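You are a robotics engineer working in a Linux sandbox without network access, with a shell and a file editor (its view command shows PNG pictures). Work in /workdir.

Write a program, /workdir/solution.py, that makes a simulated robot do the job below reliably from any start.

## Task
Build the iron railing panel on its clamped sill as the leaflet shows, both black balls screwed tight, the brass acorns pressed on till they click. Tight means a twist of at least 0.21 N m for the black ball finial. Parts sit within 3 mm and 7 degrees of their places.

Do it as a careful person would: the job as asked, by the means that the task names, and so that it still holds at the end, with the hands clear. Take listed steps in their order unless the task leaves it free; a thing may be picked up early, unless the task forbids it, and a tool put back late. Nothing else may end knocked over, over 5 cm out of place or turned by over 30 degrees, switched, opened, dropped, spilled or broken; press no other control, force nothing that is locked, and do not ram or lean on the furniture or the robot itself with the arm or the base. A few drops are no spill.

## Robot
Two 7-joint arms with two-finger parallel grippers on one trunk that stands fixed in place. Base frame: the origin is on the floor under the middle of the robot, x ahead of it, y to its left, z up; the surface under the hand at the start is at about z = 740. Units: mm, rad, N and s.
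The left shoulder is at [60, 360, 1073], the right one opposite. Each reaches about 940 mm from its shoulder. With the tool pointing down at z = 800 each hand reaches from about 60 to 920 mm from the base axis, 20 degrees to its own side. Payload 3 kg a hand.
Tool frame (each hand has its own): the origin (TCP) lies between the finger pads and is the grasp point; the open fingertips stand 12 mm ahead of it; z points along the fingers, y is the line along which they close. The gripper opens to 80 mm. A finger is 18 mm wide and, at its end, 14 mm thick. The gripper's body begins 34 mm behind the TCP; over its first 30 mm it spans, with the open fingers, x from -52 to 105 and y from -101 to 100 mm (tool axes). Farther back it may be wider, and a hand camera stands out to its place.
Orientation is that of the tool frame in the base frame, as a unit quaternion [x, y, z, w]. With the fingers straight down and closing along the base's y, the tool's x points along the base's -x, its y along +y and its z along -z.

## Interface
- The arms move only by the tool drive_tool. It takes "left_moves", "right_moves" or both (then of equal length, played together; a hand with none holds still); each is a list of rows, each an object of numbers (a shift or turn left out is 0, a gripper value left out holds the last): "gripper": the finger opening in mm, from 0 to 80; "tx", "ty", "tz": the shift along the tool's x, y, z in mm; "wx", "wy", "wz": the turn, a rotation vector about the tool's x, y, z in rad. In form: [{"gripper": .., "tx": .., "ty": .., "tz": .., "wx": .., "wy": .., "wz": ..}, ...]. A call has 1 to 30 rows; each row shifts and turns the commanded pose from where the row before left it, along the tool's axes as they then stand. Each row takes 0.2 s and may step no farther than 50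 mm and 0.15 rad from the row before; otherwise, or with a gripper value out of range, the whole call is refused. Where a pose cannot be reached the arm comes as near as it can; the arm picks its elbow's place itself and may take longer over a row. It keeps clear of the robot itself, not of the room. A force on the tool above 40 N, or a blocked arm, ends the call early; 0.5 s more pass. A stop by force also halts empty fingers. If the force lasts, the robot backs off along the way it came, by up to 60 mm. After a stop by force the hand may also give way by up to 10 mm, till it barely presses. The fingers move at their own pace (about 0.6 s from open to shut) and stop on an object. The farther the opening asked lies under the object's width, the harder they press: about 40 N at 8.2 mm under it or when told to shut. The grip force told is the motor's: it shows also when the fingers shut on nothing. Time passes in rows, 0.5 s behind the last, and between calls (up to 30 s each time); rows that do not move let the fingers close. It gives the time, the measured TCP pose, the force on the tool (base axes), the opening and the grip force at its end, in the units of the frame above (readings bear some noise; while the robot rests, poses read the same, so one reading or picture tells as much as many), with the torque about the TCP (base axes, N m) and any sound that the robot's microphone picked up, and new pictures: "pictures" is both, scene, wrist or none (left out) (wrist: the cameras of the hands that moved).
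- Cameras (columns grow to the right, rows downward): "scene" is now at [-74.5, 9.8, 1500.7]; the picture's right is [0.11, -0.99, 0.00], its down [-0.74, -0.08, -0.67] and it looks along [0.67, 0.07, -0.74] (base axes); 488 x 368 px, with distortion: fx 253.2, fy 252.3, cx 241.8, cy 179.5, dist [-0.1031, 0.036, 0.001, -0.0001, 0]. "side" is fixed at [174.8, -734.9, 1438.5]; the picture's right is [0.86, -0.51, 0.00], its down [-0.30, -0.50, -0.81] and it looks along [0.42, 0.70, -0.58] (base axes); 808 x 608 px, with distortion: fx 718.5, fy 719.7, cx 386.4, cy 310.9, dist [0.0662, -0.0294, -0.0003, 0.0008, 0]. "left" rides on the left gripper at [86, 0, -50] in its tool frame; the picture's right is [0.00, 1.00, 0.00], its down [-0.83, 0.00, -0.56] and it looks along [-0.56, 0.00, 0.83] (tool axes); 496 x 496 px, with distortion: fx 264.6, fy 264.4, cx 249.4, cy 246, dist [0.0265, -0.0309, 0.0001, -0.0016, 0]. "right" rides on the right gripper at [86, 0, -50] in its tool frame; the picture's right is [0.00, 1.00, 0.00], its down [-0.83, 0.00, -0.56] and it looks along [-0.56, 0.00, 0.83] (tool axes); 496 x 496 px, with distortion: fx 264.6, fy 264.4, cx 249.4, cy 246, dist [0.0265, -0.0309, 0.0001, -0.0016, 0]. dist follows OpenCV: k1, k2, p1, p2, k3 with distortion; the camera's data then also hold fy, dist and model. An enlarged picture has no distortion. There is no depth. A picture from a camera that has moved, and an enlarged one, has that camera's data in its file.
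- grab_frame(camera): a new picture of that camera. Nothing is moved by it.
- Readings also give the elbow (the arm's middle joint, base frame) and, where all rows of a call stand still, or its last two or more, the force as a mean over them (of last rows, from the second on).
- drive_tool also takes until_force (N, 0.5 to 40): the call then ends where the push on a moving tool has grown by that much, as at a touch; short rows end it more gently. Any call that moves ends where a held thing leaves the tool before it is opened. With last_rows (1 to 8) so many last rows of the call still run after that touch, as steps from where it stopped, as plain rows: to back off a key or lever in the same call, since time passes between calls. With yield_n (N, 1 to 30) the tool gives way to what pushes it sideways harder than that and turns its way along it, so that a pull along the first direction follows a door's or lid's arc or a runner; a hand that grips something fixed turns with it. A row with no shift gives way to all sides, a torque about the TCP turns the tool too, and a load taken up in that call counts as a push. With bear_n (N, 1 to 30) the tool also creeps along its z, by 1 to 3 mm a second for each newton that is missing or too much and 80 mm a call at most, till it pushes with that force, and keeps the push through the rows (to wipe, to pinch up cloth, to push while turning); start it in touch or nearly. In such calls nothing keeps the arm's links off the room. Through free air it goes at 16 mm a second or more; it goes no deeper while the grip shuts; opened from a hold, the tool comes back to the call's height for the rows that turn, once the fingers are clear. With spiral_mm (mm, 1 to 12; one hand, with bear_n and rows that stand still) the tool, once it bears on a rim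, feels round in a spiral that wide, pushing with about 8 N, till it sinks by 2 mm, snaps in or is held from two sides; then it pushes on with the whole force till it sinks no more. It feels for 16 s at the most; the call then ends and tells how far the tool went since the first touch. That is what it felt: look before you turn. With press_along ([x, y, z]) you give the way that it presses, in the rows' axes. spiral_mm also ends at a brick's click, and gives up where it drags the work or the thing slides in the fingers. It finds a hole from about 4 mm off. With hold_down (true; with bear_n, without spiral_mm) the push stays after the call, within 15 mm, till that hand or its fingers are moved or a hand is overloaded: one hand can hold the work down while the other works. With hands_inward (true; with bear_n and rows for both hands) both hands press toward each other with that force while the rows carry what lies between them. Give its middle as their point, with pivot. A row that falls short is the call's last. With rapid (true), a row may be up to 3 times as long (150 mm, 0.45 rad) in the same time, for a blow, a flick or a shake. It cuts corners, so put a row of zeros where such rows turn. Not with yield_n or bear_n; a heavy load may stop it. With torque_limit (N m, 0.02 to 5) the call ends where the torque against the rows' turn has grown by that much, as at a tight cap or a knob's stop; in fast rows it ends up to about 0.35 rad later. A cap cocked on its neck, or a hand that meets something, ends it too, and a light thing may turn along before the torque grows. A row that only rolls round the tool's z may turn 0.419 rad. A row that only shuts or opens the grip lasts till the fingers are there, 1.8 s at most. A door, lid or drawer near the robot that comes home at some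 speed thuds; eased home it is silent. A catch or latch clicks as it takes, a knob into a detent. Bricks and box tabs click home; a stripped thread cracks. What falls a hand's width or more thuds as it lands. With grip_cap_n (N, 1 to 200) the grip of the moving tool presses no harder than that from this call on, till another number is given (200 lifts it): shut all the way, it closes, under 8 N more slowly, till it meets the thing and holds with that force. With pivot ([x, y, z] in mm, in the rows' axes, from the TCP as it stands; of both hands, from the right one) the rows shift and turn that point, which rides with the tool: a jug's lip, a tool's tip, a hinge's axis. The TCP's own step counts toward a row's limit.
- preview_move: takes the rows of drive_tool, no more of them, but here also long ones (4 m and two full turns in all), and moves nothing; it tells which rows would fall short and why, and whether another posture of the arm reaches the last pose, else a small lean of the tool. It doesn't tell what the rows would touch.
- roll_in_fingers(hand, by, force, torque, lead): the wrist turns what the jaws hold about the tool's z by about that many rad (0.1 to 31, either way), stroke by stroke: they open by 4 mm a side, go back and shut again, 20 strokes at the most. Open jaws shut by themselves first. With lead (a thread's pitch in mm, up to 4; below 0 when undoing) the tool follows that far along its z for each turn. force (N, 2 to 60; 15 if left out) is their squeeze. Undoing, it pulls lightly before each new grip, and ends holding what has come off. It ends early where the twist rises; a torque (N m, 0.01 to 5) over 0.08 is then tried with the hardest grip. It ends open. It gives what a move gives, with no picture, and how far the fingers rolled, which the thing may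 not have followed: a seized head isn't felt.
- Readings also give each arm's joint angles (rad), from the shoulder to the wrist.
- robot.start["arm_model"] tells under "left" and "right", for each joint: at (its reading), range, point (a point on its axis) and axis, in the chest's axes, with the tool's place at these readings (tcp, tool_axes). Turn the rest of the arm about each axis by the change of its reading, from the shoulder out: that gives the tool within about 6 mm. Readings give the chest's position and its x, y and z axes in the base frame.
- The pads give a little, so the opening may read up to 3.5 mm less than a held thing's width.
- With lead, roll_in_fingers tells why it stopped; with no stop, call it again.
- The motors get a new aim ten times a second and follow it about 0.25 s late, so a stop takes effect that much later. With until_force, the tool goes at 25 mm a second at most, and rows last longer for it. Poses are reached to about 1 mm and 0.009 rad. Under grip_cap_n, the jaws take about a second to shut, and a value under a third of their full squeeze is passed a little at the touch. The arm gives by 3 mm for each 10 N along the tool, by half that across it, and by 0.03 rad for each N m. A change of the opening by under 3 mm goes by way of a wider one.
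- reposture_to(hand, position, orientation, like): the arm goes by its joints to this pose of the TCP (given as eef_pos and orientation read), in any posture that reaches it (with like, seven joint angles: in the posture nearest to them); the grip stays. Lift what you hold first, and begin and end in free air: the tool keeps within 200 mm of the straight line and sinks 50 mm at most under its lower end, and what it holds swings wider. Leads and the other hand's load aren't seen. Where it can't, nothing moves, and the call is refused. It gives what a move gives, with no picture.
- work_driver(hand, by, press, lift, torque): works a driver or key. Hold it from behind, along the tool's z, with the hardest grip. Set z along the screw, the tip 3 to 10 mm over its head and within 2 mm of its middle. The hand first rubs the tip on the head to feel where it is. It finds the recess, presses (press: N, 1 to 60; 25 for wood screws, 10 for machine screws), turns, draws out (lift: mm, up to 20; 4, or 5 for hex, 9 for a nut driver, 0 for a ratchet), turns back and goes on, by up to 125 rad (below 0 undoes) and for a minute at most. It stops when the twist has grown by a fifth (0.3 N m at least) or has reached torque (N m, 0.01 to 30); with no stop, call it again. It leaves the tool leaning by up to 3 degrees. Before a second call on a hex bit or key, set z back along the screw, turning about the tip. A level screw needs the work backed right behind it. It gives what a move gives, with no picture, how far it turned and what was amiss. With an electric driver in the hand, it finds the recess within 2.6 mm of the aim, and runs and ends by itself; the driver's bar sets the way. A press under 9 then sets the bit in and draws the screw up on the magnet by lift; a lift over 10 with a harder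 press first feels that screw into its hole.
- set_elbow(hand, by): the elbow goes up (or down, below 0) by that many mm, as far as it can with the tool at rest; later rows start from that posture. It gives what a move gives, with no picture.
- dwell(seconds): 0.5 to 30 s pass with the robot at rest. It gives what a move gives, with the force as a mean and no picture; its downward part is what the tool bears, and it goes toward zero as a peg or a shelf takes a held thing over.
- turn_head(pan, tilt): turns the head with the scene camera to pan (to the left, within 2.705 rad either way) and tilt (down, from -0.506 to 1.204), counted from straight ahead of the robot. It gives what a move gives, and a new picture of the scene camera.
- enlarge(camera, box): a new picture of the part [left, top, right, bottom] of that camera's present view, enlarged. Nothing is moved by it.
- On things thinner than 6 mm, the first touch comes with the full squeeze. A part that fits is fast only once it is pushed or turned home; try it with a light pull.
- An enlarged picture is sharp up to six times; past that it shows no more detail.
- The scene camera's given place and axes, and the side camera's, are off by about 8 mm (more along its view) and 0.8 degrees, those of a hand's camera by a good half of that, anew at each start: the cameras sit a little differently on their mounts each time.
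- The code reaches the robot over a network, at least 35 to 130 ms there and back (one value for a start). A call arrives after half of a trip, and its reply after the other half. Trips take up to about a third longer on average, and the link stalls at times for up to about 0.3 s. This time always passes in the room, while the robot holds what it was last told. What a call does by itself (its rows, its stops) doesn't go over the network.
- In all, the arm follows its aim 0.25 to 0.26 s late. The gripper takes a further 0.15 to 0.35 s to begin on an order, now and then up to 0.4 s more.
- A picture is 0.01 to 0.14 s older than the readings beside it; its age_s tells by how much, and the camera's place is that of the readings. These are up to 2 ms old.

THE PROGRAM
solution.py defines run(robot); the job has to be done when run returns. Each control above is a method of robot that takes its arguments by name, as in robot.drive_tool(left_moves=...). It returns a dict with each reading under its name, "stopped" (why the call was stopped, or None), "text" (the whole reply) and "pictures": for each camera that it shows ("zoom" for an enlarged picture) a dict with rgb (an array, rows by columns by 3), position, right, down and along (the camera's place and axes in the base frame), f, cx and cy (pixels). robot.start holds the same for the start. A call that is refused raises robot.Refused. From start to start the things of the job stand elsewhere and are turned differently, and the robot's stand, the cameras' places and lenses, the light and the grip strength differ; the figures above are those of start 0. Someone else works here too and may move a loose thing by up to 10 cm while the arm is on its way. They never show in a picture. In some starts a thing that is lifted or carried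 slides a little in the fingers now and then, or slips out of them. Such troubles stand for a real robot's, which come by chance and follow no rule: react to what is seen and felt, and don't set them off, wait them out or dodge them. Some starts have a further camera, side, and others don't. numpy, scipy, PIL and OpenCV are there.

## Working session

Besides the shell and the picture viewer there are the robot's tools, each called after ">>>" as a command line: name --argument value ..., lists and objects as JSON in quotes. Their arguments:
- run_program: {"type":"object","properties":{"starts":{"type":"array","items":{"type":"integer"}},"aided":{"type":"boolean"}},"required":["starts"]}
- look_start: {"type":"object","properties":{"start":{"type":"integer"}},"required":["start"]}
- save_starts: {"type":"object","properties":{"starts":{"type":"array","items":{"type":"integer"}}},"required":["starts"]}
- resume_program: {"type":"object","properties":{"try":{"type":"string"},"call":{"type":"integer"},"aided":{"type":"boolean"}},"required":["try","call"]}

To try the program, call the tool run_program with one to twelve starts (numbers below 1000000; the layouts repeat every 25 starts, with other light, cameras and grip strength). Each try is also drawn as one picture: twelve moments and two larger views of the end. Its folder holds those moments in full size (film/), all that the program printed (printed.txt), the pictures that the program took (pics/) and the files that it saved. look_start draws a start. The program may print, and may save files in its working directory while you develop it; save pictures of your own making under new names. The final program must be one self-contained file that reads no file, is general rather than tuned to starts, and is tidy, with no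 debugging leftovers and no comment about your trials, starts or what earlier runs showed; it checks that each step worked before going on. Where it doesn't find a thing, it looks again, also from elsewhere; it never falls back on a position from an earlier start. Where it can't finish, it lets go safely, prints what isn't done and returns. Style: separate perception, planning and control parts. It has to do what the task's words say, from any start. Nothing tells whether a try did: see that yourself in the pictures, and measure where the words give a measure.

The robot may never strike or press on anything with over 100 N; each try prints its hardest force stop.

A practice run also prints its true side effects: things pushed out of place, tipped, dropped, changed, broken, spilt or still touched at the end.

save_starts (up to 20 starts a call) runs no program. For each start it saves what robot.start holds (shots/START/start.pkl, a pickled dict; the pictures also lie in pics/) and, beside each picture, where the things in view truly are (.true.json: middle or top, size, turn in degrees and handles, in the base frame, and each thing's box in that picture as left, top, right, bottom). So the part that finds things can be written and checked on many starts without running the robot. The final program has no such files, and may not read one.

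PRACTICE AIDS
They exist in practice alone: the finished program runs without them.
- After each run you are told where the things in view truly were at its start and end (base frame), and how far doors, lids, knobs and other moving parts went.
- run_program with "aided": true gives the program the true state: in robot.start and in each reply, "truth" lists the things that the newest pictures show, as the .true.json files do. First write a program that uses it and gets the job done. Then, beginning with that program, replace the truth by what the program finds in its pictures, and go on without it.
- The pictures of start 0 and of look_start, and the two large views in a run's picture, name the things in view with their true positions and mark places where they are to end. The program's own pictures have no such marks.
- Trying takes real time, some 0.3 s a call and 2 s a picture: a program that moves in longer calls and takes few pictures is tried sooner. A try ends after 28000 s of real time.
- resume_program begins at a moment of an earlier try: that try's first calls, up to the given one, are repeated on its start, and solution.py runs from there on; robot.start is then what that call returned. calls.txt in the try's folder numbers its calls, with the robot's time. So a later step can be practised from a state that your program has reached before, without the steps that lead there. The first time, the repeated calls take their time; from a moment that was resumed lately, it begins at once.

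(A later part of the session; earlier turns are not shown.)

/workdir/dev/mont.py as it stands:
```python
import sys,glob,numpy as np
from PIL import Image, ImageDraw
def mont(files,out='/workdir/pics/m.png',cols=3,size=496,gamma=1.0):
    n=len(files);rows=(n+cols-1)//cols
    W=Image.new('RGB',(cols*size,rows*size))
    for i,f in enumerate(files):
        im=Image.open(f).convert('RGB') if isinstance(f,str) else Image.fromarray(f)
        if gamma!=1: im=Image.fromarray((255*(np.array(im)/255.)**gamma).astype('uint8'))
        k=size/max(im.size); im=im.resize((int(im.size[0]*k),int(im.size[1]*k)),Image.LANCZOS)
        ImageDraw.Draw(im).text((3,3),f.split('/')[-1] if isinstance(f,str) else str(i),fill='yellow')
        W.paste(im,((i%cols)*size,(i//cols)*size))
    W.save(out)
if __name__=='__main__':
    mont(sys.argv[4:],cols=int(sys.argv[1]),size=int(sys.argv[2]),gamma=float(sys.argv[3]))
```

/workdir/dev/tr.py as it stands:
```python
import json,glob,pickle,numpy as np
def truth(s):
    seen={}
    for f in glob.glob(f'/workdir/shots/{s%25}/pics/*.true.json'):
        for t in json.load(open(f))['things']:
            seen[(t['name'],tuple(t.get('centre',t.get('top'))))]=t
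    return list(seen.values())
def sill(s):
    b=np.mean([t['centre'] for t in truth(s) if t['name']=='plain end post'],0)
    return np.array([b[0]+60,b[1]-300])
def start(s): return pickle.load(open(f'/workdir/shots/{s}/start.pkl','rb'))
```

```bash
cd /workdir; cat dev/off.py; cat dev/t53.py; cat dev/dbg.py; head -c 2500 runs/037_start155/trace.txt; cat runs/037_start155/printed.txt
```

```text
import glob,pickle,sys,time,types
sys.path.insert(0,'/workdir/dev')
exec(compile('\n\n'.join(open(f).read() for f in sorted(glob.glob('/workdir/src/[0-9]*.py'))),'SRC','exec'),globals())
open('/tmp/SRC.py','w').write('\n\n'.join(open(f).read() for f in sorted(glob.glob('/workdir/src/[0-9]*.py'))))
import tr
from mont import mont
from PIL import Image
np.set_printoptions(precision=2,suppress=True,linewidth=170)
log=print
SHAPES={s.name:s for s in (SCROLL,BAR,POST,RAIL,BALL,ACORN,LEAFLET,RACK,BLOCK,BATTENS,SILL)}
def rundir(n): return glob.glob(f'/workdir/runs/{n:03d}_*')[0] if isinstance(n,int) else '/workdir/runs/%03d_start%d'%n
def shots(n):
    out=[]
    for name in sorted(glob.glob(rundir(n)+'/shots*.pkl')):
        with open(name,'rb') as f:
            while True:
                try: out.append(pickle.load(f))
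                except EOFError: break
    return out
def states(n):
    out=[]
    with open(rundir(n)+'/states.pkl','rb') as f:
        while True:
            try: out.append(pickle.load(f))
            except EOFError: return out
def view(d):
    p=dict(d['picture']);p['rgb']=cv2.imdecode(p['rgb'],cv2.IMREAD_COLOR)
    v=picture_view(p,d['frame'],d['white'],tuple(Boxes(*x) for x in d['robot']));v.rgb=p['rgb'];v.n=d['n'];return v
def bench_of(things):
    b=Bench(things[0][1]);old=[t for t in things if t[0]=='batten']
    b.things+= [Thing(SHAPES[n],f,s) if n!='batten' else Thing(BATTENS,b.frame@pose((-140,0,0)),'fixed' if f is old[0][1] else 'missing') for n,f,s in things[1:]];return b
def show(v,things=(),sight=None,k=1):
    im=(np.clip(v.image*(.72,.62,.48),0,1)**.75*255).astype('uint8')
    if sight is not None: im[~sight.open]=(im[~sight.open]*.5+(0,0,90)).astype('uint8')
    im=cv2.resize(im,None,fx=k,fy=k,interpolation=cv2.INTER_CUBIC)
    for t in things:
        p,_=outline(v,t.shape,t.frame)
        if len(p):
            for u in (v.project(apply(t.frame,p))+.5)*k-.5:
                if 0<=u[0]<im.shape[1]-1 and 0<=u[1]<im.shape[0]-1: im[int(round(u[1])),int(round(u[0]))]=(0,255,0)
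    return im
from off import *
def setup_views(key):
    S=shots(key);st=states(key)[0]
    D=[d for d in S if d['call']<=st['call'] and d['name']!='scene']
    V=[]
    for side in ('right','left'):
        mine=[d for d in D if d['name']==side and d['frame'][2,3]>740+330][:5]
        for d in mine[1:]:
            v=view(d);v.frame=shifted(picture_frame(d['picture']),-np.mean(st['offsets'][side],axis=0))@st['mounts'][side];V.append(v)
    return V,bench_of(st['things']),S
if __name__=='__main__':
  rows=[]
  for key,P,col in (((35,102),(777,-279,761),'brass'),((35,109),(471,-281,765),'iron'),((35,108),(574,-435,757),'iron')):
    V,b,S=setup_views(key);P=np.array(P,float);print(key,[v.n for v in V],b.local(P))
    near=sorted([v for v in V if v.shows(P)],key=lambda v:angle_between(P-v.eye,-EZ))[:4]
    row=[]
    for v in near:
        f=v.flattened(P,100,0.6);s=b.sight(f,col,P,40,on_table=True)
        row.append(show(f,(),s))
    row+=[np.zeros_like(row[0])]*(4-len(row))
    rows.append(np.hstack(row))
  Image.fromarray(np.vstack(rows)).save('/tmp/b.png')

# ---- development logging ----
import builtins, pickle, time
_f = open('out.txt', 'w')
_t0 = time.time()
def log(*a):
    np.set_printoptions(precision=2, suppress=True, linewidth=170)
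    builtins.print(*a, file=_f, flush=True)
_call = Rig.call
_cf = open('trace.txt', 'w')
_n = [0]
def _traced(self, control, **k):
    t = time.time(); _n[0] += 1
    try:
        r = _call(self, control, **k)
    except Exception as e:
        builtins.print(_n[0], control, 'REFUSED', e, file=_cf, flush=True); raise
    h = k.get('hand') or ('left' if 'left_moves' in k else 'right' if 'right_moves' in k else None)
    s = {a: (len(b) if a.endswith('moves') and len(b) > 1 else ([{x: round(y, 3) for x, y in b[0].items() if abs(y) > 1e-4 or x == 'gripper'}] if a.endswith('moves') else b)) for a, b in k.items() if a not in ('like', 'orientation', 'position')}
    extra = [l for l in r['text'].split('\n') if not l.startswith(('left_', 'right_', 'time_s', 'chest', 'head', 'left joints', 'right joints', 'taken', 'truth'))]
    if h: extra += [r.get(h + x) for x in ('_eef_pos', '_wrist_force', '_finger_gap', '_finger_force')]
    builtins.print(_n[0], '%.0f/%.1f' % (time.time() - _t0, time.time() - t), r.get('time_s'), control, s, extra, file=_cf, flush=True)
    return r
Rig.call = _traced
_shots = []
_view_of = Eyes.view_of
def _keep(self, name, picture, frame):
    v = _view_of(self, name, picture, frame)
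    b = self.mover.bench
    pk = lambda B: (B.centre, B.axes, B.half, B.radius)
    d = dict(n=len(_shots), call=_n[0], name=name, picture=picture, frame=frame, white=np.median(self.whites[name], axis=0), last_white=self.whites[name][-1],
             robot=[pk(x) for x in v.robot], tools={s: a.tool for s, a in self.arms.items()}, gaps={s: a.gap for s, a in self.arms.items()},
             joints={s: a.limb.joints for s, a in self.arms.items()},
             things=b and [(t.shape.name, t.frame, t.state) for t in b.things], truth=self.rig.readings.get('truth'))
    d['picture'] = {k: (cv2.imencode('.png', x)[1] if k == 'rgb' else x) for k, x in picture.items()}
    v.n = len(_shots); _shots.append(1)
    with open('shots%02d.pkl' % (v.n // 40), 'ab') as f: pickle.dump(d, f)
    return v
Eyes.view_of = _keep
import base64, traceback
_SHAPES={s.name:s for s in (SCROLL,BAR,POST,RAIL,BALL,ACORN,LEAFLET,RACK,BLOCK,BATTENS,SILL)}
_START={}
def checkpoint(job):
    b=job.bench
    if b is None: return
    lens={k:{x:(np.zeros(y.shape[:2]+(3,),'uint8').shape if x=='rgb' else y) for x,y in p.items()} for k,p in job.rig.robot.start['pictures'].items()}
    d=dict(things=[(t.shape.name,t.frame,t.state) for t in b.things],mounts=job.eyes.mounts,offsets=job.eyes.offsets,whites=job.eyes.whites,call=_n[0],
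      seats=[b.things.index(s.part) if s.part else None for s in job.seats],lens=lens,arm_model=job.rig.robot.start['arm_model'],
      joints={s:(a.limb.joints,a.limb.tool) for s,a in job.arms.items()},
      arms={s:(a.aim,a.part and b.things.index(a.part),a.part and (a.grasp.hold,a.grasp.width,a.grasp.square,a.grasp.hooked),a.held_gap) for s,a in job.arms.items()})
    with open('states.pkl','ab') as f: pickle.dump(d,f)
    log('-- call',_n[0],'t',job.rig.readings['time_s'],'real %.0f'%(time.time()-_t0),'cpu %.0f'%time.process_time())
class _Proxy:
    def __init__(s,r,start): s._r=r;s.start=start
    def __getattr__(s,k): return getattr(s._r,k)
def resumed(robot,blob):
    d=pickle.loads(base64.b64decode(blob))
    st=dict(robot.start);st['arm_model']=d['arm_model']
    st['pictures']={k:{x:(np.zeros(y,'uint8') if x=='rgb' else y) for x,y in p.items()} for k,p in d['lens'].items()}
    job=Job(_Proxy(robot,st));_n[0]=d['call']
    b=Bench(d['things'][0][1]);b.things+=[Thing(_SHAPES[n],f,s) for n,f,s in d['things'][1:]]
    job.mover.bench=b;job.mover.unseen=Boxes.spanning([]);job.eyes.level=b.level
    job.eyes.mounts,job.eyes.offsets,job.eyes.whites=d['mounts'],d['offsets'],d['whites']
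    job.set_up(b)
    for s,k in zip(job.seats,d['seats']): s.part=None if k is None else b.things[k]
    for s,(aim,k,g,gap) in d['arms'].items():
        a=job.arms[s];a.aim=aim;a.held_gap=gap
        if k: a.part=b.things[k];a.grasp=Grasp(g[0],g[1],square=g[2],hooked=len(g)>3 and g[3]);a.note_load()
    return job
1 1/1.0 1.3 drive_tool {'left_moves': [{'tz': -17.4}]} [[655.7, 212.8, 1069.3], [0.2, -0.3, 0.8], 80.3, 0.1]
2 2/0.9 2.3 drive_tool {'right_moves': 2} [[545.3, -410.8, 1070.3], [0.4, -0.3, 0.8], 79.8, 0.0]
3 5/2.6 5.0 reposture_to {'hand': 'left'} [[329.9, 345.2, 1130.0], [0.2, -0.7, -0.1], 80.3, 0.0]
4 7/2.1 7.1 reposture_to {'hand': 'right'} [[329.9, -344.9, 1129.9], [-1.2, -0.2, -0.1], 79.8, 0.2]
5 8/0.9 None grab_frame {'camera': 'scene'} []
6 12/3.1 10.8 reposture_to {'hand': 'right'} [[441.5, -85.6, 1021.3], [-0.3, 0.3, 0.2], 79.8, 0.1]
7 13/0.9 11.9 dwell {'seconds': 0.5} []
8 15/2.0 None enlarge {'camera': 'right', 'box': [54, 50, 443, 439]} ['1.26 times; it has an f, cx and cy of its own']
9 17/2.2 14.7 reposture_to {'hand': 'right'} [[402.8, -82.8, 848.7], [-0.2, 0.4, 0.5], 79.8, 0.1]
10 19/1.4 15.7 dwell {'seconds': 0.5} []
11 20/1.6 None grab_frame {'camera': 'right'} []
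12 22/1.8 18.1 reposture_to {'hand': 'right'} [[397.0, -92.4, 894.5], [-0.5, 0.0, 0.4], 79.8, 0.1]
13 23/0.8 19.2 dwell {'seconds': 0.5} []
14 24/1.3 None grab_frame {'camera': 'right'} []
15 26/1.6 21.2 reposture_to {'hand': 'right'} [[423.0, -85.9, 841.4], [-0.1, -0.3, 0.0], 79.8, 0.1]
16 28/1.9 22.2 dwell {'seconds': 0.5} []
17 29/1.6 None grab_frame {'camera': 'right'} []
18 31/1.4 24.0 reposture_to {'hand': 'right'} [[404.2, -137.9, 926.8], [0.3, 0.4, -0.4], 79.8, 0.0]
19 32/1.0 25.1 dwell {'seconds': 0.5} []
20 34/2.0 None enlarge {'camera': 'right', 'box': [63, 61, 433, 431]} ['1.33 times; it has an f, cx and cy of its own']
21 36/1.6 27.0 reposture_to {'hand': 'right'} [[422.6, -109.7, 856.9], [-0.2, -0.2, 0.7], 79.8, 0.0]
22 37/1.4 28.1 dwell {'seconds': 0.5} []
23 39/2.4 None grab_frame {'camera': 'right'} []
24 41/1.7 30.0 reposture_to {'hand': 'right'} [[415.0, -90.2, 905.6], [-0.3, 1.1, 0.2], 79.8, 0.0]
25 42/0.9 31.1 dwell {'seconds': 0.5} []
26 43/1.2 None enlarge {'camera': 'right', 'box': [39, 36, 459, 456]} ['1.15 times; it has an f, cx and cy of its own']
27 46/2.6 33.7 reposture_to {'hand': 'right'} [[407.4, -125.2, 959.4], [0.0, 0.1, -0.5], 79.8, 0.0]
28 49/2.6 35.5 reposture_to {'hand': 'right'} [[359.2, -110.3, 1033.9], [1.0, -0.2, -0.4], 79.8, 0.1]
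29 50/1.0 36.6 dwell {'seconds': 0.5} []
30 52/1.7 None enlarge {'camera': 'right', 'box': [54, 58, 430, 434]} ['1.31 times; it has an f, cx and cy of its own']
31 54/2.6 38.5 reposture_to {'hand': 'right'} [[559.7, -140.5, 1033.8], [-1.1, 0.1, 0.7], 79.8, 0.1]
32 55/0.9 39.6 dwell {'seconds': 0.5} []
33 57/2.Setback: the hand cameras could not be set true on the sill's holes.
Setback: the scroll is no longer where it was.
Setback: the scroll is no longer where it was.
Setback: the scroll is no longer where it was.
Setback: the scroll is no longer where it was.
Setback: the scroll is no longer where it was.
Setback: the scroll is no longer where it was.
Setback: the scroll is no longer where it was.
Setback: the scroll is no longer where it was.
Setback: the scroll is no longer where it was.
Setback: the scroll is no longer where it was.
Setback: the scroll is no longer where it was.
Not done: 3 x scroll, 3 x bar, 2 x post, 1 x rail, 2 x ball, 3 x acorn not fitted.
```

```bash
cd /workdir; grep -h "^calibration" runs/03[4-7]_*/out.txt | awk '{print}' | sed 's/array//g' | head -150 | cut -c1-230
```

```text
calibration right (([-1.79, -3.  ,  2.23]), ([-0.86, -0.01,  0.53]), ([564.89,  19.91, 739.95]), -1.819166733331583, 0.07199184877943215)
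calibration left (([1.08, 1.33, 0.12]), ([ -3.87, -10.23,  -5.32]), ([564.87,  19.83, 740.27]), 0.9214163809401883, 0.13387682259001774)
calibration right (([-8.08, -2.37, -2.03]), ([ 0.41,  4.93, -4.78]), ([514.9 ,  19.74, 740.53]), 1.938908297557962, 0.08570861556169831)
calibration left (([-0.25,  1.58,  0.19]), ([ 0.68, -6.25,  0.21]), ([514.91,  19.54, 740.37]), 1.9995511970678312, 0.11721478413734696)
calibration right (([-1.34,  3.17,  0.2 ]), ([ 2.29, -2.6 ,  8.1 ]), ([514.89, -30.07, 739.72]), 2.575234471660145, 0.06683042616414801)
calibration left (([ 1.62, -1.95, -0.67]), ([-3.4 , -4.63, -1.46]), ([514.92, -30.33, 739.84]), 1.1637292992102068, 0.08639247750645877)
calibration right (([-3.47,  2.27,  5.35]), ([ 8.23,  1.35, -1.1 ]), ([514.8 ,  69.74, 740.62]), 2.8933909078888824, 0.0710492443728882)
calibration left (([ 0.9 ,  0.9 , -6.38]), ([  0.31,  -0.43, -11.84]), ([514.71,  69.83, 740.02]), 5.057739882602959, 0.06680180075313652)
calibration right (([  0.61,  -2.66, -10.18]), ([ 6.52, -9.59,  2.59]), ([ 464.8 , -130.  ,  741.13]), -2.1438862486554076, 0.1444710365634162)
calibration left (([ 3.38,  4.92, -7.39]), ([-5.77, -6.03,  6.43]), ([ 465.26, -130.3 ,  739.1 ]), -3.6763371369723314, 0.08581010315328853)
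calibration right (([-2.62,  1.89,  1.69]), ([-2.16,  0.92,  2.37]), ([565.02, -30.26, 739.91]), 1.6219707458085557, 0.11447334116040306)
calibration left (([-4.16,  1.73,  2.85]), ([14.42,  7.89, -3.76]), ([564.98, -30.52, 739.93]), -0.6370888599137435, 0.06799625054394161)
calibration right (([ 0.42,  2.22, -0.87]), ([  3.86,  -1.83, -14.53]), ([565.11, -80.23, 739.75]), 0.2565550812665095, 0.10788759736197759)
calibration left (([-2.04,  3.09,  2.76]), ([-0.42,  0.56,  1.46]), ([565.05, -80.34, 739.69]), 0.7491062282989137, 0.1260955549308264)
calibration right (([-0.35,  1.69, -0.49]), ([ 3.14, -8.03, -0.74]), ([564.97, -29.89, 740.76]), -1.0868182913101534, 0.06718419324506428)
calibration left (([-1.51,  1.46, -0.13]), ([ 1.6 , -2.22, -5.86]), ([565.14, -30.09, 740.07]), -0.5953615921003599, 0.10807002764458204)
calibration right (([ 4.94,  5.68, -9.29]), ([ 1.17, -3.79, -4.86]), ([564.99,  19.97, 740.57]), -2.1240245271220015, 0.09897567837636441)
calibration left (([5.3 , 2.74, 5.01]), ([-12.54,   1.81,  -7.22]), ([565.09,  19.86, 739.37]), 1.598738369503731, 0.08880350521647339)
calibration right (([ 0.23, -1.35,  0.5 ]), ([-6.84, -0.13,  1.87]), ([614.72,  69.88, 740.1 ]), -4.7810373603122045, 0.17625964240082206)
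calibration left (([2.56, 2.94, 5.39]), ([-1.62,  4.08,  9.96]), ([614.84,  69.78, 740.12]), -3.3719823338345485, 0.0734900656596291)
calibration right (([ 0.82,  0.7 , -9.5 ]), ([-1.35, -1.63, -3.28]), ([564.75, 119.82, 740.92]), -0.716784959049288, 0.07881692765180087)
calibration left (([ 0.5 ,  0.86, -7.5 ]), ([-1.69, -6.1 ,  6.93]), ([564.66, 119.47, 739.89]), -2.2319867296263203, 0.09427387723590967)
calibration right (([ 7.69, -0.2 ,  5.13]), ([3.81, 0.99, 5.8 ]), ([514.98, -79.87, 740.51]), 0.6480330870812, 0.08734762763559102)
calibration left (([-2.92,  1.76, -4.64]), ([ 2.18,  1.13, -5.52]), ([515.16, -80.06, 740.11]), -2.862803966785091, 0.10472023981005316)
calibration [7] ([(([-3.6 ,  1.94, -6.08]), ([2.75, 5.44, 1.67]))], ([615.06,  69.84, 740.23]), -1.3394155162045314, 0.1359163510316634)
calibration [7] ([(([ 1.24, -6.82, -6.9 ]), ([ 5.69,  7.24, -4.5 ]))], ([615.  ,  69.9 , 740.89]), -2.259765527376099, 0.14114324497468525)
calibration [7, 7] ([(([ 0.03,  0.25, -0.28]), ([ 0.5 , -0.12,  0.39])), (([ 0.01, -0.29,  0.31]), ([-0.51,  0.08, -0.46]))], ([615.02,  69.83, 740.57]), -1.7618583243128731, 0.1398320291884607)
calibration [7] ([(([ -1.54,   1.79, -10.26]), ([ 0.33, -3.57,  5.78]))], ([564.8 , -30.03, 740.52]), 2.991809547036178, 0.1417292972028858)
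calibration [7] ([(([-1.13,  3.29, -0.38]), ([0.31, 3.33, 3.23]))], ([564.66, -30.13, 740.02]), -0.5155500116117784, 0.11703515482042275)
calibration [7, 7] ([(([ 0.04, -0.37,  0.29]), ([-0.66, -0.41,  1.49])), (([ 0.01,  0.1 , -0.13]), ([ 0.21,  0.31, -1.62]))], ([564.73, -30.13, 740.12]), 1.2404281502735952, 0.1661591477193044)
calibration [7] ([(([ 2.26, -3.9 , -2.86]), ([ 0.52, -4.14, -9.69]))], ([515.03, -30.02, 739.96]), 2.018019028531442, 0.1288242338957801)
calibration [7] ([(([-0.82,  1.89, -8.26]), ([-6.68,  4.84, -2.7 ]))], ([514.97, -30.13, 740.09]), 0.6855928943867494, 0.11949602627026727)
calibration [7, 7] ([(([-0.01,  0.03, -0.03]), ([ 0.01, -0.  ,  0.58])), (([-0.03, -0.03,  0.03]), ([-0.03,  0.09, -0.72]))], ([514.98, -30.08, 740.  ]), 1.413048449087273, 0.1417138533503712)
calibration [7] ([(([ 2.3 , -1.73, -0.6 ]), ([-7.8 ,  1.11, -1.57]))], ([565.16,  69.51, 739.88]), -2.545466501689656, 0.17962104720084185)
calibration [7] ([(([ 1.61, -0.6 ,  0.33]), ([-3.78,  3.07, -6.05]))], ([564.97,  69.43, 740.74]), -2.6484920825306544, 0.11704601184344213)
calibration [7, 7] ([(([ 0.14,  0.64, -0.63]), ([ 1.6 , -0.25, -0.94])), (([ 0.06, -0.2 ,  0.19]), ([-0.53, -0.02, -0.73]))], ([564.97,  69.52, 740.53]), -1.8395447325479595, 0.14508130382971995)
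calibration [7] ([(([ 1.97, -1.42, -0.83]), ([ 8.87,  3.08, -0.98]))], ([414.78, -79.94, 739.89]), -1.9419060034741036, 0.10148241950481393)
calibration [7] ([(([-1.09, -2.14,  4.18]), ([-0.83,  6.19, -5.02]))], ([414.94, -80.13, 740.12]), -2.7524984736372815, 0.16327865345612372)
calibration [7, 7] ([(([-0.05,  0.07, -0.06]), ([ 0.07, -0.05,  0.8 ])), (([-0.1 , -0.15,  0.09]), ([-0.09,  0.43,  0.12]))], ([414.82, -80.02, 739.94]), -2.840173339024419, 0.15541326042860212)
calibration [7] ([(([ 1.72,  3.65, -2.3 ]), ([11.87,  2.72, -1.38]))], ([565.14,  19.98, 740.59]), 0.12475349815100276, 0.1421505700546423)
calibration [7] ([(([ 4.16, -2.4 , -0.64]), ([ 2.54, -5.98,  4.46]))], ([565.22,  19.91, 740.17]), 1.188562748789661, 0.11346089288737912)
calibration [7, 7] ([(([-0.13, -0.22,  0.28]), ([-0.5 ,  0.38,  0.25])), (([-0.03,  0.23, -0.21]), ([ 0.6 , -0.06,  1.07]))], ([565.12,  19.97, 740.32]), 0.03648632212171041, 0.12863208778559634)
calibration [7] ([(([ 2.42,  1.1 , -0.01]), ([-1.56,  8.45, -1.33]))], ([464.83, -30.03, 740.44]), -1.6419510244858946, 0.10289612144609044)
calibration [7] ([(([ 2.71, -0.65, -7.39]), ([-3.48, -2.9 , -2.11]))], ([464.67, -30.33, 740.91]), 0.766197496517018, 0.1115653052442068)
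calibration [7, 7] ([(([ 0.05,  0.21, -0.26]), ([ 0.67, -0.2 , -1.84])), (([-0.  , -0.3 ,  0.25]), ([-0.58,  0.18,  0.59]))], ([464.72, -30.18, 740.65]), 0.12894510752401223, 0.12870706160644105)
calibration [7] ([(([-0.01,  0.95, -1.44]), ([ 0.27,  1.71, -2.75]))], ([565.02, -80.26, 740.1 ]), 1.35536156707533, 0.13081326044291172)
calibration [7] ([(([2.31, 2.23, 9.96]), ([ 6.49,  8.3 , -4.22]))], ([565.07, -80.36, 739.99]), -2.569828657753585, 0.11411331762938609)
calibration [7, 7] ([(([-0.02, -0.05,  0.02]), ([-0.18, -0.07,  1.81])), (([-0.03,  0.01, -0.03]), ([ 0.07,  0.27, -1.98]))], ([565.04, -80.3 , 740.  ]), -0.4643599729989002, 0.14540799795477186)
calibration [7] ([(([-4.36,  2.28,  4.09]), ([-0.41, -4.54,  6.3 ]))], ([614.91,  19.81, 739.96]), 0.1246561998235408, 0.12130019558876928)
calibration [7] ([(([-2.97, -2.51,  3.92]), ([-1.95,  2.21, -3.35]))], ([614.93,  19.88, 740.55]), 5.108638034325768, 0.14120526467322453)
calibration [7, 7] ([(([-0.03,  0.23, -0.22]), ([ 0.28,  0.33, -2.51])), (([ 0.01, -0.23,  0.26]), ([-0.3 , -0.14,  2.14]))], ([614.87,  19.83, 740.23]), 2.8229643879757798, 0.13670411688692988)
calibration [7] ([(([-4.88, -4.35, -3.63]), ([-0.16, -2.87, -0.02]))], ([614.86,  19.92, 739.74]), -3.2589197685005415, 0.1127323748903283)
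calibration [7] ([(([-4.22,  0.2 , -2.9 ]), ([-4.15, 14.21,  0.5 ]))], ([614.91,  19.82, 740.53]), -1.4876658074401996, 0.09343726613805423)
calibration [7, 7] ([(([-0.08,  0.36, -0.35]), ([ 0.72,  0.28, -1.42])), (([-0.04, -0.35,  0.38]), ([-0.5 ,  0.14,  0.38]))], ([614.87,  19.87, 740.12]), -1.9198089716368412, 0.1130590929052353)
calibration [7] ([(([-3.33,  1.6 , -3.86]), ([-2.34, -5.91, -8.1 ]))], ([464.94,  69.94, 739.84]), -0.4581681999034506, 0.09973405523318392)
calibration [7] ([(([ 0.8 ,  2.41, -2.34]), ([-0.77, -5.52, -5.54]))], ([465.04,  69.8 , 740.25]), -2.0559444494247465, 0.11649264980956367)
calibration [7, 7] ([(([-0.02,  0.19, -0.24]), ([ 0.4 , -0.14,  0.65])), (([-0.04, -0.18,  0.14]), ([-0.3 ,  0.27, -0.77]))], ([464.97,  69.85, 740.08]), -1.2053192204216738, 0.12589750707061556)
calibration [7] ([(([ 0.37, -3.36, -9.66]), ([ 5.07, -8.8 ,  1.28]))], ([ 464.83, -130.  ,  740.49]), -0.6594157748826397, 0.1243694045215648)
calibration [7] ([(([ 2.98,  6.13, -8.3 ]), ([-2.86, -4.8 ,  3.94]))], ([ 465.21, -130.17,  740.29]), -0.9944706689163263, 0.13275463880363209)
calibration [7, 7] ([(([-0.14, -0.15,  0.2 ]), ([-0.5 ,  0.23,  0.62])), (([-0.29, -0.01, -0.16]), ([0.44, 0.64, 0.44]))], ([ 464.99, -130.09,  740.29]), -1.3830092691516873, 0.20916366918398605)
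calibration [7] ([(([-2.49, -2.13, -1.5 ]), ([-8.43,  3.57, 11.6 ]))], ([565.03, -80.28, 739.87]), -2.054995750304031, 0.10880631499917116)
calibration [7] ([(([ 5.33, -1.76,  3.33]), ([ 4.03,  5.87, -3.46]))], ([565.11, -80.31, 739.72]), 0.4794900313915922, 0.10139129473482322)
calibration [7, 7] ([(([-0.01, -0.11,  0.11]), ([-0.26,  0.03, -1.09])), (([-0.01,  0.11, -0.13]), ([ 0.19, -0.04,  1.31]))], ([565.03, -80.28, 739.79]), -0.9420185464784657, 0.10957398038822191)
calibration [7] ([(([ 2.01, -0.25, -0.04]), ([-2.88,  3.44, -2.45]))], ([565.31,  19.63, 739.75]), 0.4887379609056048, 0.14004983432678422)
calibration [7] ([(([ 1.83, -2.52, -0.82]), ([ 3.94,  6.65, -2.16]))], ([565.18,  19.65, 739.97]), 0.9051822227451797, 0.14873454105500789)
calibration [7, 7] ([(([ 0.03,  0.11, -0.15]), ([ 0.26, -0.04, -0.53])), (([ 0.02, -0.06,  0.06]), ([-0.18, -0.01, -0.05]))], ([565.2 ,  19.69, 739.93]), 0.9810336678829825, 0.13741730394113888)
calibration [7] ([(([ 5.5 , -0.29,  9.57]), ([10.65,  1.57, -0.57]))], ([614.96,  69.94, 740.19]), -0.34541965558197313, 0.10408508942398148)
calibration [7] ([(([-5.31,  0.54, -0.43]), ([-0.25,  3.58, -4.09]))], ([614.85,  69.89, 740.04]), 2.281524523162395, 0.08648113770922926)
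calibration [7, 7] ([(([ 0.07, -0.13,  0.11]), ([-0.13, -0.27, -1.33])), (([ 0.03,  0.07, -0.06]), ([ 0.15, -0.05,  1.18]))], ([614.85,  69.93, 740.07]), 1.0426288332143892, 0.11759159721933468)
calibration [7] ([(([ 0.67, -2.11,  4.2 ]), ([-7.14,  0.05,  6.68]))], ([514.81, -30.09, 740.18]), -1.4100942290698304, 0.13696198309257715)
calibration [7] ([(([-4.89,  4.04, -3.09]), ([ 2.47, -1.7 ,  2.91]))], ([514.79, -30.31, 740.28]), -1.1085237428970904, 0.08660835364279836)
calibration [7, 7] ([(([ 0.01,  0.05, -0.09]), ([ 0.15, -0.16, -0.07])), (([-0.02, -0.07,  0.06]), ([-0.07,  0.12,  0.3 ]))], ([514.77, -30.27, 740.25]), -1.3623052809011937, 0.10663101648671171)
calibration [7] ([(([ 2.01,  0.8 , -6.51]), ([-2.04,  6.04, -0.94]))], ([565.09,  69.88, 740.43]), -5.307045283018736, 0.16301748504501173)
calibration [7] ([(([-0.63,  2.74,  1.24]), ([ 7.45,  2.14, -0.94]))], ([565.05,  69.79, 739.96]), -1.6670142449067453, 0.12564450188665763)
calibration [7, 7] ([(([-0.04, -0.2 ,  0.24]), ([-0.1 ,  0.25, -2.42])), (([ 0.03,  0.13, -0.11]), ([ 0.3 , -0.03,  1.07]))], ([565.01,  69.82, 740.09]), -2.781532467579939, 0.14203443514952288)
calibration [7] ([(([ 3.6 , -1.06,  4.53]), ([2.  , 8.63, 2.38]))], ([564.97,  20.13, 740.29]), 0.5597081309466034, 0.1415855039781205)
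calibration [7] ([(([ 1.9 , -1.91,  8.55]), ([ 8.64, -2.17, -3.53]))], ([565.02,  19.81, 740.31]), -1.0920064957905022, 0.1668357840109417)
calibration [7, 7] ([(([ 0.04, -0.03, -0.04]), ([ 0.04, -0.42,  0.62])), (([-0.02, -0.08,  0.03]), ([-0.07,  0.35, -0.63]))], ([564.95,  19.98, 740.26]), -0.3952952689169768, 0.1722725220067218)
calibration [7] ([(([-2.68, -2.82, -4.83]), ([-7.28,  0.7 ,  9.88]))], ([564.83,  19.93, 739.88]), -1.773811477842077, 0.1301149617047847)
calibration [7] ([(([ 1.52, -2.1 , -2.65]), ([-6.14,  7.95,  0.67]))], ([564.6 ,  19.64, 741.  ]), -1.65565407333397, 0.13809367776425127)
calibration [7, 7] ([(([ 0.11,  0.34, -0.45]), ([ 0.79, -0.49, -0.72])), (([ 0.01, -0.52,  0.55]), ([-0.86,  0.41, -0.51]))], ([564.72,  19.78, 740.33]), -1.0832476511534823, 0.1809405096992399)
calibration [7] ([(([-4.83,  0.05,  0.82]), ([-1.84,  9.68,  7.09]))], ([465.07, -29.94, 740.37]), -5.584415179016606, 0.16086254002482966)
calibration [7] ([(([-1.45, -1.92, -6.6 ]), ([-13.65,  -2.52,  -6.22]))], ([465.19, -30.09, 740.28]), 0.20984642249443872, 0.12440604148243166)
calibration [7, 7] ([(([-0.08, -0.01,  0.1 ]), ([ 0.08,  0.24, -2.55])), (([-0.03,  0.01, -0.03]), ([ 0.22, -0.12,  3.08]))], ([465.05, -30.01, 740.27]), -2.956817417999876, 0.16327855654573714)
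calibration [7] ([(([0.81, 0.72, 3.34]), ([-7.24, 10.59,  4.45]))], ([514.93,  19.8 , 740.41]), -0.7826037135857821, 0.11135532158567472)
calibration [7] ([(([ 2.27, -0.94, -4.29]), ([-4.9 , -0.83,  0.87]))], ([514.96,  19.58, 740.55]), 0.20041494921724293, 0.11950475446075387)
calibration [7, 7] ([(([ 0.03,  0.04, -0.07]), ([ 0.15, -0.17, -0.42])), (([-0.03, -0.08,  0.03]), ([-0.11,  0.19,  0.61]))], ([514.88,  19.66, 740.44]), -0.3738189268997123, 0.11682881080591408)
calibration [7] ([(([-0.24,  2.59,  1.77]), ([-2.56,  9.38,  3.26]))], ([615.04,  69.96, 739.89]), 0.8574444104598712, 0.1087548263740466)
calibration [7] ([(([1.09, 5.61, 3.89]), ([-12.19,   3.47,   2.67]))], ([614.95,  69.88, 740.1 ]), -1.227983820120578, 0.1225212760715233)
calibration [7, 7] ([(([ 0.04,  0.02, -0.05]), ([ 0.01, -0.14,  0.57])), (([ 0.05, -0.08,  0.08]), ([-0.22,  0.05, -1.45]))], ([614.99,  69.95, 739.98]), 0.26041629259598015, 0.11465782502753126)
calibration [7] ([(([ 2.91, -2.35,  2.76]), ([ 2.43, -0.56,  3.43]))], ([515.03, -30.  , 739.77]), 3.7858829517200823, 0.12719928973815753)
calibration [7] ([(([ 2.75, -4.86, -2.45]), ([ 1.42, -0.3 , -2.58]))], ([515.1 , -30.12, 740.1 ]), 3.027572999452201, 0.11987986000624459)
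calibration [7, 7] ([(([-0.03,  0.1 , -0.11]), ([ 0.22, -0.12,  0.53])), (([-0.07, -0.22,  0.13]), ([-0.36,  0.35, -0.07]))], ([515.02, -30.09, 739.92]), 3.1656317873629742, 0.1458565718620133)
calibration [7] ([(([-0.44,  0.82,  4.22]), ([ 1.08, -2.69,  7.58]))], ([565.01, -30.06, 740.12]), -0.6793238820882028, 0.12460959859570353)
calibration [7] ([(([ 1.  ,  3.35, -0.23]), ([ 7.81,  3.68, -2.11]))], ([564.81, -30.23, 740.64]), 2.7151275623998314, 0.130147625005289)
calibration [7, 7] ([(([ 0.09,  0.16, -0.18]), ([ 0.49, -0.25, -1.45])), (([ 0.05, -0.27,  0.33]), ([-0.47, -0.11,  1.88]))], ([564.92, -30.16, 740.31]), 0.7709562570366605, 0.12090054106881826)
calibration [7] ([(([ 3.97, -2.15,  8.79]), ([-11.03,   4.94,   0.44]))], ([564.93, -30.45, 739.87]), -1.358649130131992, 0.14919620910885145)
calibration [7] ([(([-0.02,  5.64,  1.  ]), ([-0.61, -0.75, -2.01]))], ([564.9 , -30.52, 740.04]), 1.67360232422943, 0.18870494307004373)
calibration [7, 7] ([(([-0.01,  0.06, -0.07]), ([ 0.13,  0.14, -1.2 ])), (([ 0.02, -0.12,  0.11]), ([-0.17, -0.11,  1.62]))], ([564.88, -30.45, 739.91]), -0.09227538889989899, 0.1819680061160255)
calibration [7] ([(([2.49, 0.38, 2.84]), ([-2.75,  5.65, -2.65]))], ([564.9 , -80.38, 739.92]), -1.1011759004300445, 0.11305881314901711)
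calibration [7] ([(([ 1.51, -0.12, -4.53]), ([ 7.72,  5.55, -2.  ]))], ([564.73, -80.48, 740.54]), -1.4745693629945, 0.15568165642384965)
calibration [7, 7] ([(([ 0.05,  0.1 , -0.15]), ([ 0.26, -0.1 , -0.62])), (([ 0.04, -0.37,  0.41]), ([-0.71,  0.07, -0.78]))], ([564.8 , -80.41, 740.11]), -0.6005473163131334, 0.13138407021776546)
calibration [7] ([(([4.3 , 2.44, 0.49]), ([10.46, 17.32, -1.58]))], ([414.87, -80.07, 740.6 ]), 1.7169290229637004, 0.1525691323367363)
calibration [7] ([(([  0.57,   8.4 , -16.83]), ([1.32, 2.45, 1.23]))], ([414.94, -80.  , 746.41]), 1.831998864823911, 0.17707577781326891)
calibration [7, 7] ([(([-0.29,  2.18, -2.03]), ([4.52, 0.11, 5.92])), (([-0.53, -2.85,  2.9 ]), ([-4.56,  0.38,  5.93]))], ([415.17, -80.34, 742.86]), -3.5090495755013404, 0.43843738465517657)
calibration [7] ([(([ 0.09, -0.23,  0.31]), ([-1.36, -0.43,  1.88]))], ([415.01, -79.99, 740.43]), -0.9131867095745914, 0.1228696563587175)
calibration [7] ([(([ 0.11, -0.06,  0.04]), ([ 0.07, -0.53,  0.21]))], ([415.58, -80.02, 746.27]), 1.6778865621518506, 0.12060776863764966)
calibration [7, 7] ([(([-0.05,  0.46, -0.44]), ([ 1.04, -0.03, -0.13])), (([-1.15, -3.92,  4.68]), ([-3.88,  2.38,  6.19]))], ([415.06, -80.1 , 740.9 ]), -0.9016522806561705, 0.30414943996470917)
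calibration [7] ([(([-2.44,  1.  ,  3.48]), ([-6.34, -4.03,  7.97]))], ([564.86, -30.17, 739.54]), -3.1808232169637103, 0.1214422869021202)
calibration [7] ([(([-2.16,  2.2 ,  1.22]), ([-1.32, -1.3 ,  3.66]))], ([564.78, -30.4 , 740.61]), -3.708437878018801, 0.13841340859309967)
calibration [7, 7] ([(([ 0.1 ,  0.42, -0.46]), ([ 1.1 , -0.35, -0.67])), (([ 0.05, -0.45,  0.61]), ([-0.64,  0.22, -1.07]))], ([564.79, -30.23, 739.98]), -2.642490671044382, 0.14832792310859033)
calibration [7] ([(([2.27, 4.52, 6.04]), ([-0.54, -4.89, -3.97]))], ([564.96,  20.09, 740.08]), 2.2730219476905638, 0.15963265608208407)
calibration [7] ([(([-1.37,  4.47,  1.33]), ([-5.35,  1.83,  3.35]))], ([564.92,  19.98, 740.49]), 0.2344499446944525, 0.14789862587962668)
calibration [7, 7] ([(([-0.01,  0.13, -0.12]), ([ 0.21, -0.22,  0.86])), (([-0.04, -0.29,  0.22]), ([-0.48,  0.34, -0.94]))], ([564.91,  20.  , 740.19]), 1.2394487551524354, 0.1766570337936922)
calibration [7] ([(([-3.45,  2.23,  8.1 ]), ([-0.05, -3.04, -0.59]))], ([565.03, -80.01, 740.28]), 2.08107906256815, 0.12272707497358513)
calibration [7] ([(([-2.03,  1.69, -0.53]), ([-3.8 ,  3.15, -4.06]))], ([565.03, -80.19, 740.45]), 1.2139972247244308, 0.12006752756143335)
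calibration [7, 7] ([(([ 0.01, -0.03, -0.02]), ([-0.03, -0.16, -0.07])), (([-0.  , -0.12,  0.1 ]), ([-0.21,  0.2 , -0.77]))], ([564.97, -80.1 , 740.31]), 2.025106810382685, 0.13086828508898551)
calibration [7] ([(([-2.6 ,  0.11,  9.34]), ([ -3.63, -10.78,  -0.74]))], ([615.1 ,  19.68, 739.85]), -0.5066570353511191, 0.14996304254059306)
calibration [7] ([(([ 2.63,  3.  , -1.57]), ([0.51, 1.39, 4.29]))], ([615.08,  19.6 , 740.02]), -3.5280477250312767, 0.14581583142719565)
calibration [7, 7] ([(([-0.01,  0.08, -0.09]), ([ 0.14, -0.08,  0.82])), (([-0.05, -0.06,  0.04]), ([-0.04,  0.3 , -2.  ]))], ([615.05,  19.63, 739.87]), -1.4460020705892376, 0.15028877668503235)
calibration [7] ([(([ 0.72,  0.67, 11.83]), ([-5.35,  1.6 ,  7.55]))], ([614.91,  19.77, 740.18]), -1.2751085469035452, 0.09533929511760895)
calibration [7] ([(([ 1.93, -0.56,  2.67]), ([-2.43,  2.33,  3.85]))], ([614.83,  19.56, 740.86]), 0.7633269310237866, 0.16805335311668193)
calibration [7, 7] ([(([ 0.02,  0.13, -0.16]), ([ 0.4 , -0.07, -1.12])), (([ 0.04, -0.49,  0.46]), ([-0.92,  0.09,  0.81]))], ([614.82,  19.69, 740.36]), -0.1278011954925433, 0.13800210243078603)
calibration [7] ([(([ 1.  , -1.82,  0.05]), ([-7.34, -0.44,  1.42]))], ([564.81, 120.03, 739.87]), 2.0979905711663913, 0.11679879758725818)
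calibration [7] ([(([ 3.76, -0.35, -0.04]), ([13.75, -6.13,  1.47]))], ([564.9 , 119.78, 740.37]), 2.533098423020403, 0.10062370084905033)
calibration [7, 7] ([(([ 0.02,  0.23, -0.27]), ([ 0.5 , -0.37,  0.18])), (([-0.09, -0.36,  0.27]), ([-0.6 ,  0.5 ,  0.81]))], ([564.87, 119.91, 740.12]), 1.7848847344023684, 0.1472668616052589)
calibration [7] ([(([-4.32, -0.63, -3.47]), ([-4.95, -3.35,  7.67]))], ([515.13,  69.68, 739.97]), -1.9635199800731902, 0.14086637025577614)
calibration [7] ([(([2.61, 1.29, 4.15]), ([-4.94, -0.06, 13.09]))], ([515.21,  69.57, 740.3 ]), -5.074578909907187, 0.12102205312861551)
calibration [7, 7] ([(([-0.04,  0.15, -0.18]), ([0.3 , 0.04, 1.38])), (([-0.05, -0.13,  0.09]), ([-0.22,  0.25, -1.53]))], ([515.12,  69.63, 740.16]), -3.457772352622237, 0.13246458677798204)
calibration [7] ([(([-2.1 , -4.02, -5.7 ]), ([-0.63, -1.11, -3.41]))], ([ 465.27, -130.19,  739.94]), 2.0229139187733156, 0.15414194643397694)
calibration [7] ([(([ 0.3 , -1.5 ,  1.29]), ([-2.24, -5.11, -9.09]))], ([ 465.26, -130.05,  739.91]), -0.15747893388327053, 0.1559314295857784)
calibration [7, 7] ([(([-0.02,  0.05, -0.  ]), ([-0.04,  0.24,  1.08])), (([-0.01,  0.07, -0.05]), ([ 0.08, -0.16, -1.2 ]))], ([ 465.22, -130.13,  739.93]), 0.9408409754923333, 0.17460399647033029)
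calibration [7] ([(([-2.05, -2.3 , -4.64]), ([-12.26,   3.16,   1.71]))], ([515.09, -80.25, 740.07]), -1.8067522298321745, 0.09785547253204707)
calibration [7] ([(([ 0.43,  1.69, -2.02]), ([ 4.41, -3.15,  1.59]))], ([515.06, -80.31, 740.07]), -0.8343064800076004, 0.13387990786617338)
calibration [7, 7] ([(([-0.05, -0.05,  0.07]), ([-0.18,  0.25, -0.47])), (([ 0.01,  0.04, -0.02]), ([ 0.04, -0.15,  0.42]))], ([515.04, -80.19, 740.02]), -1.2840789110702162, 0.1189141266259415)
```

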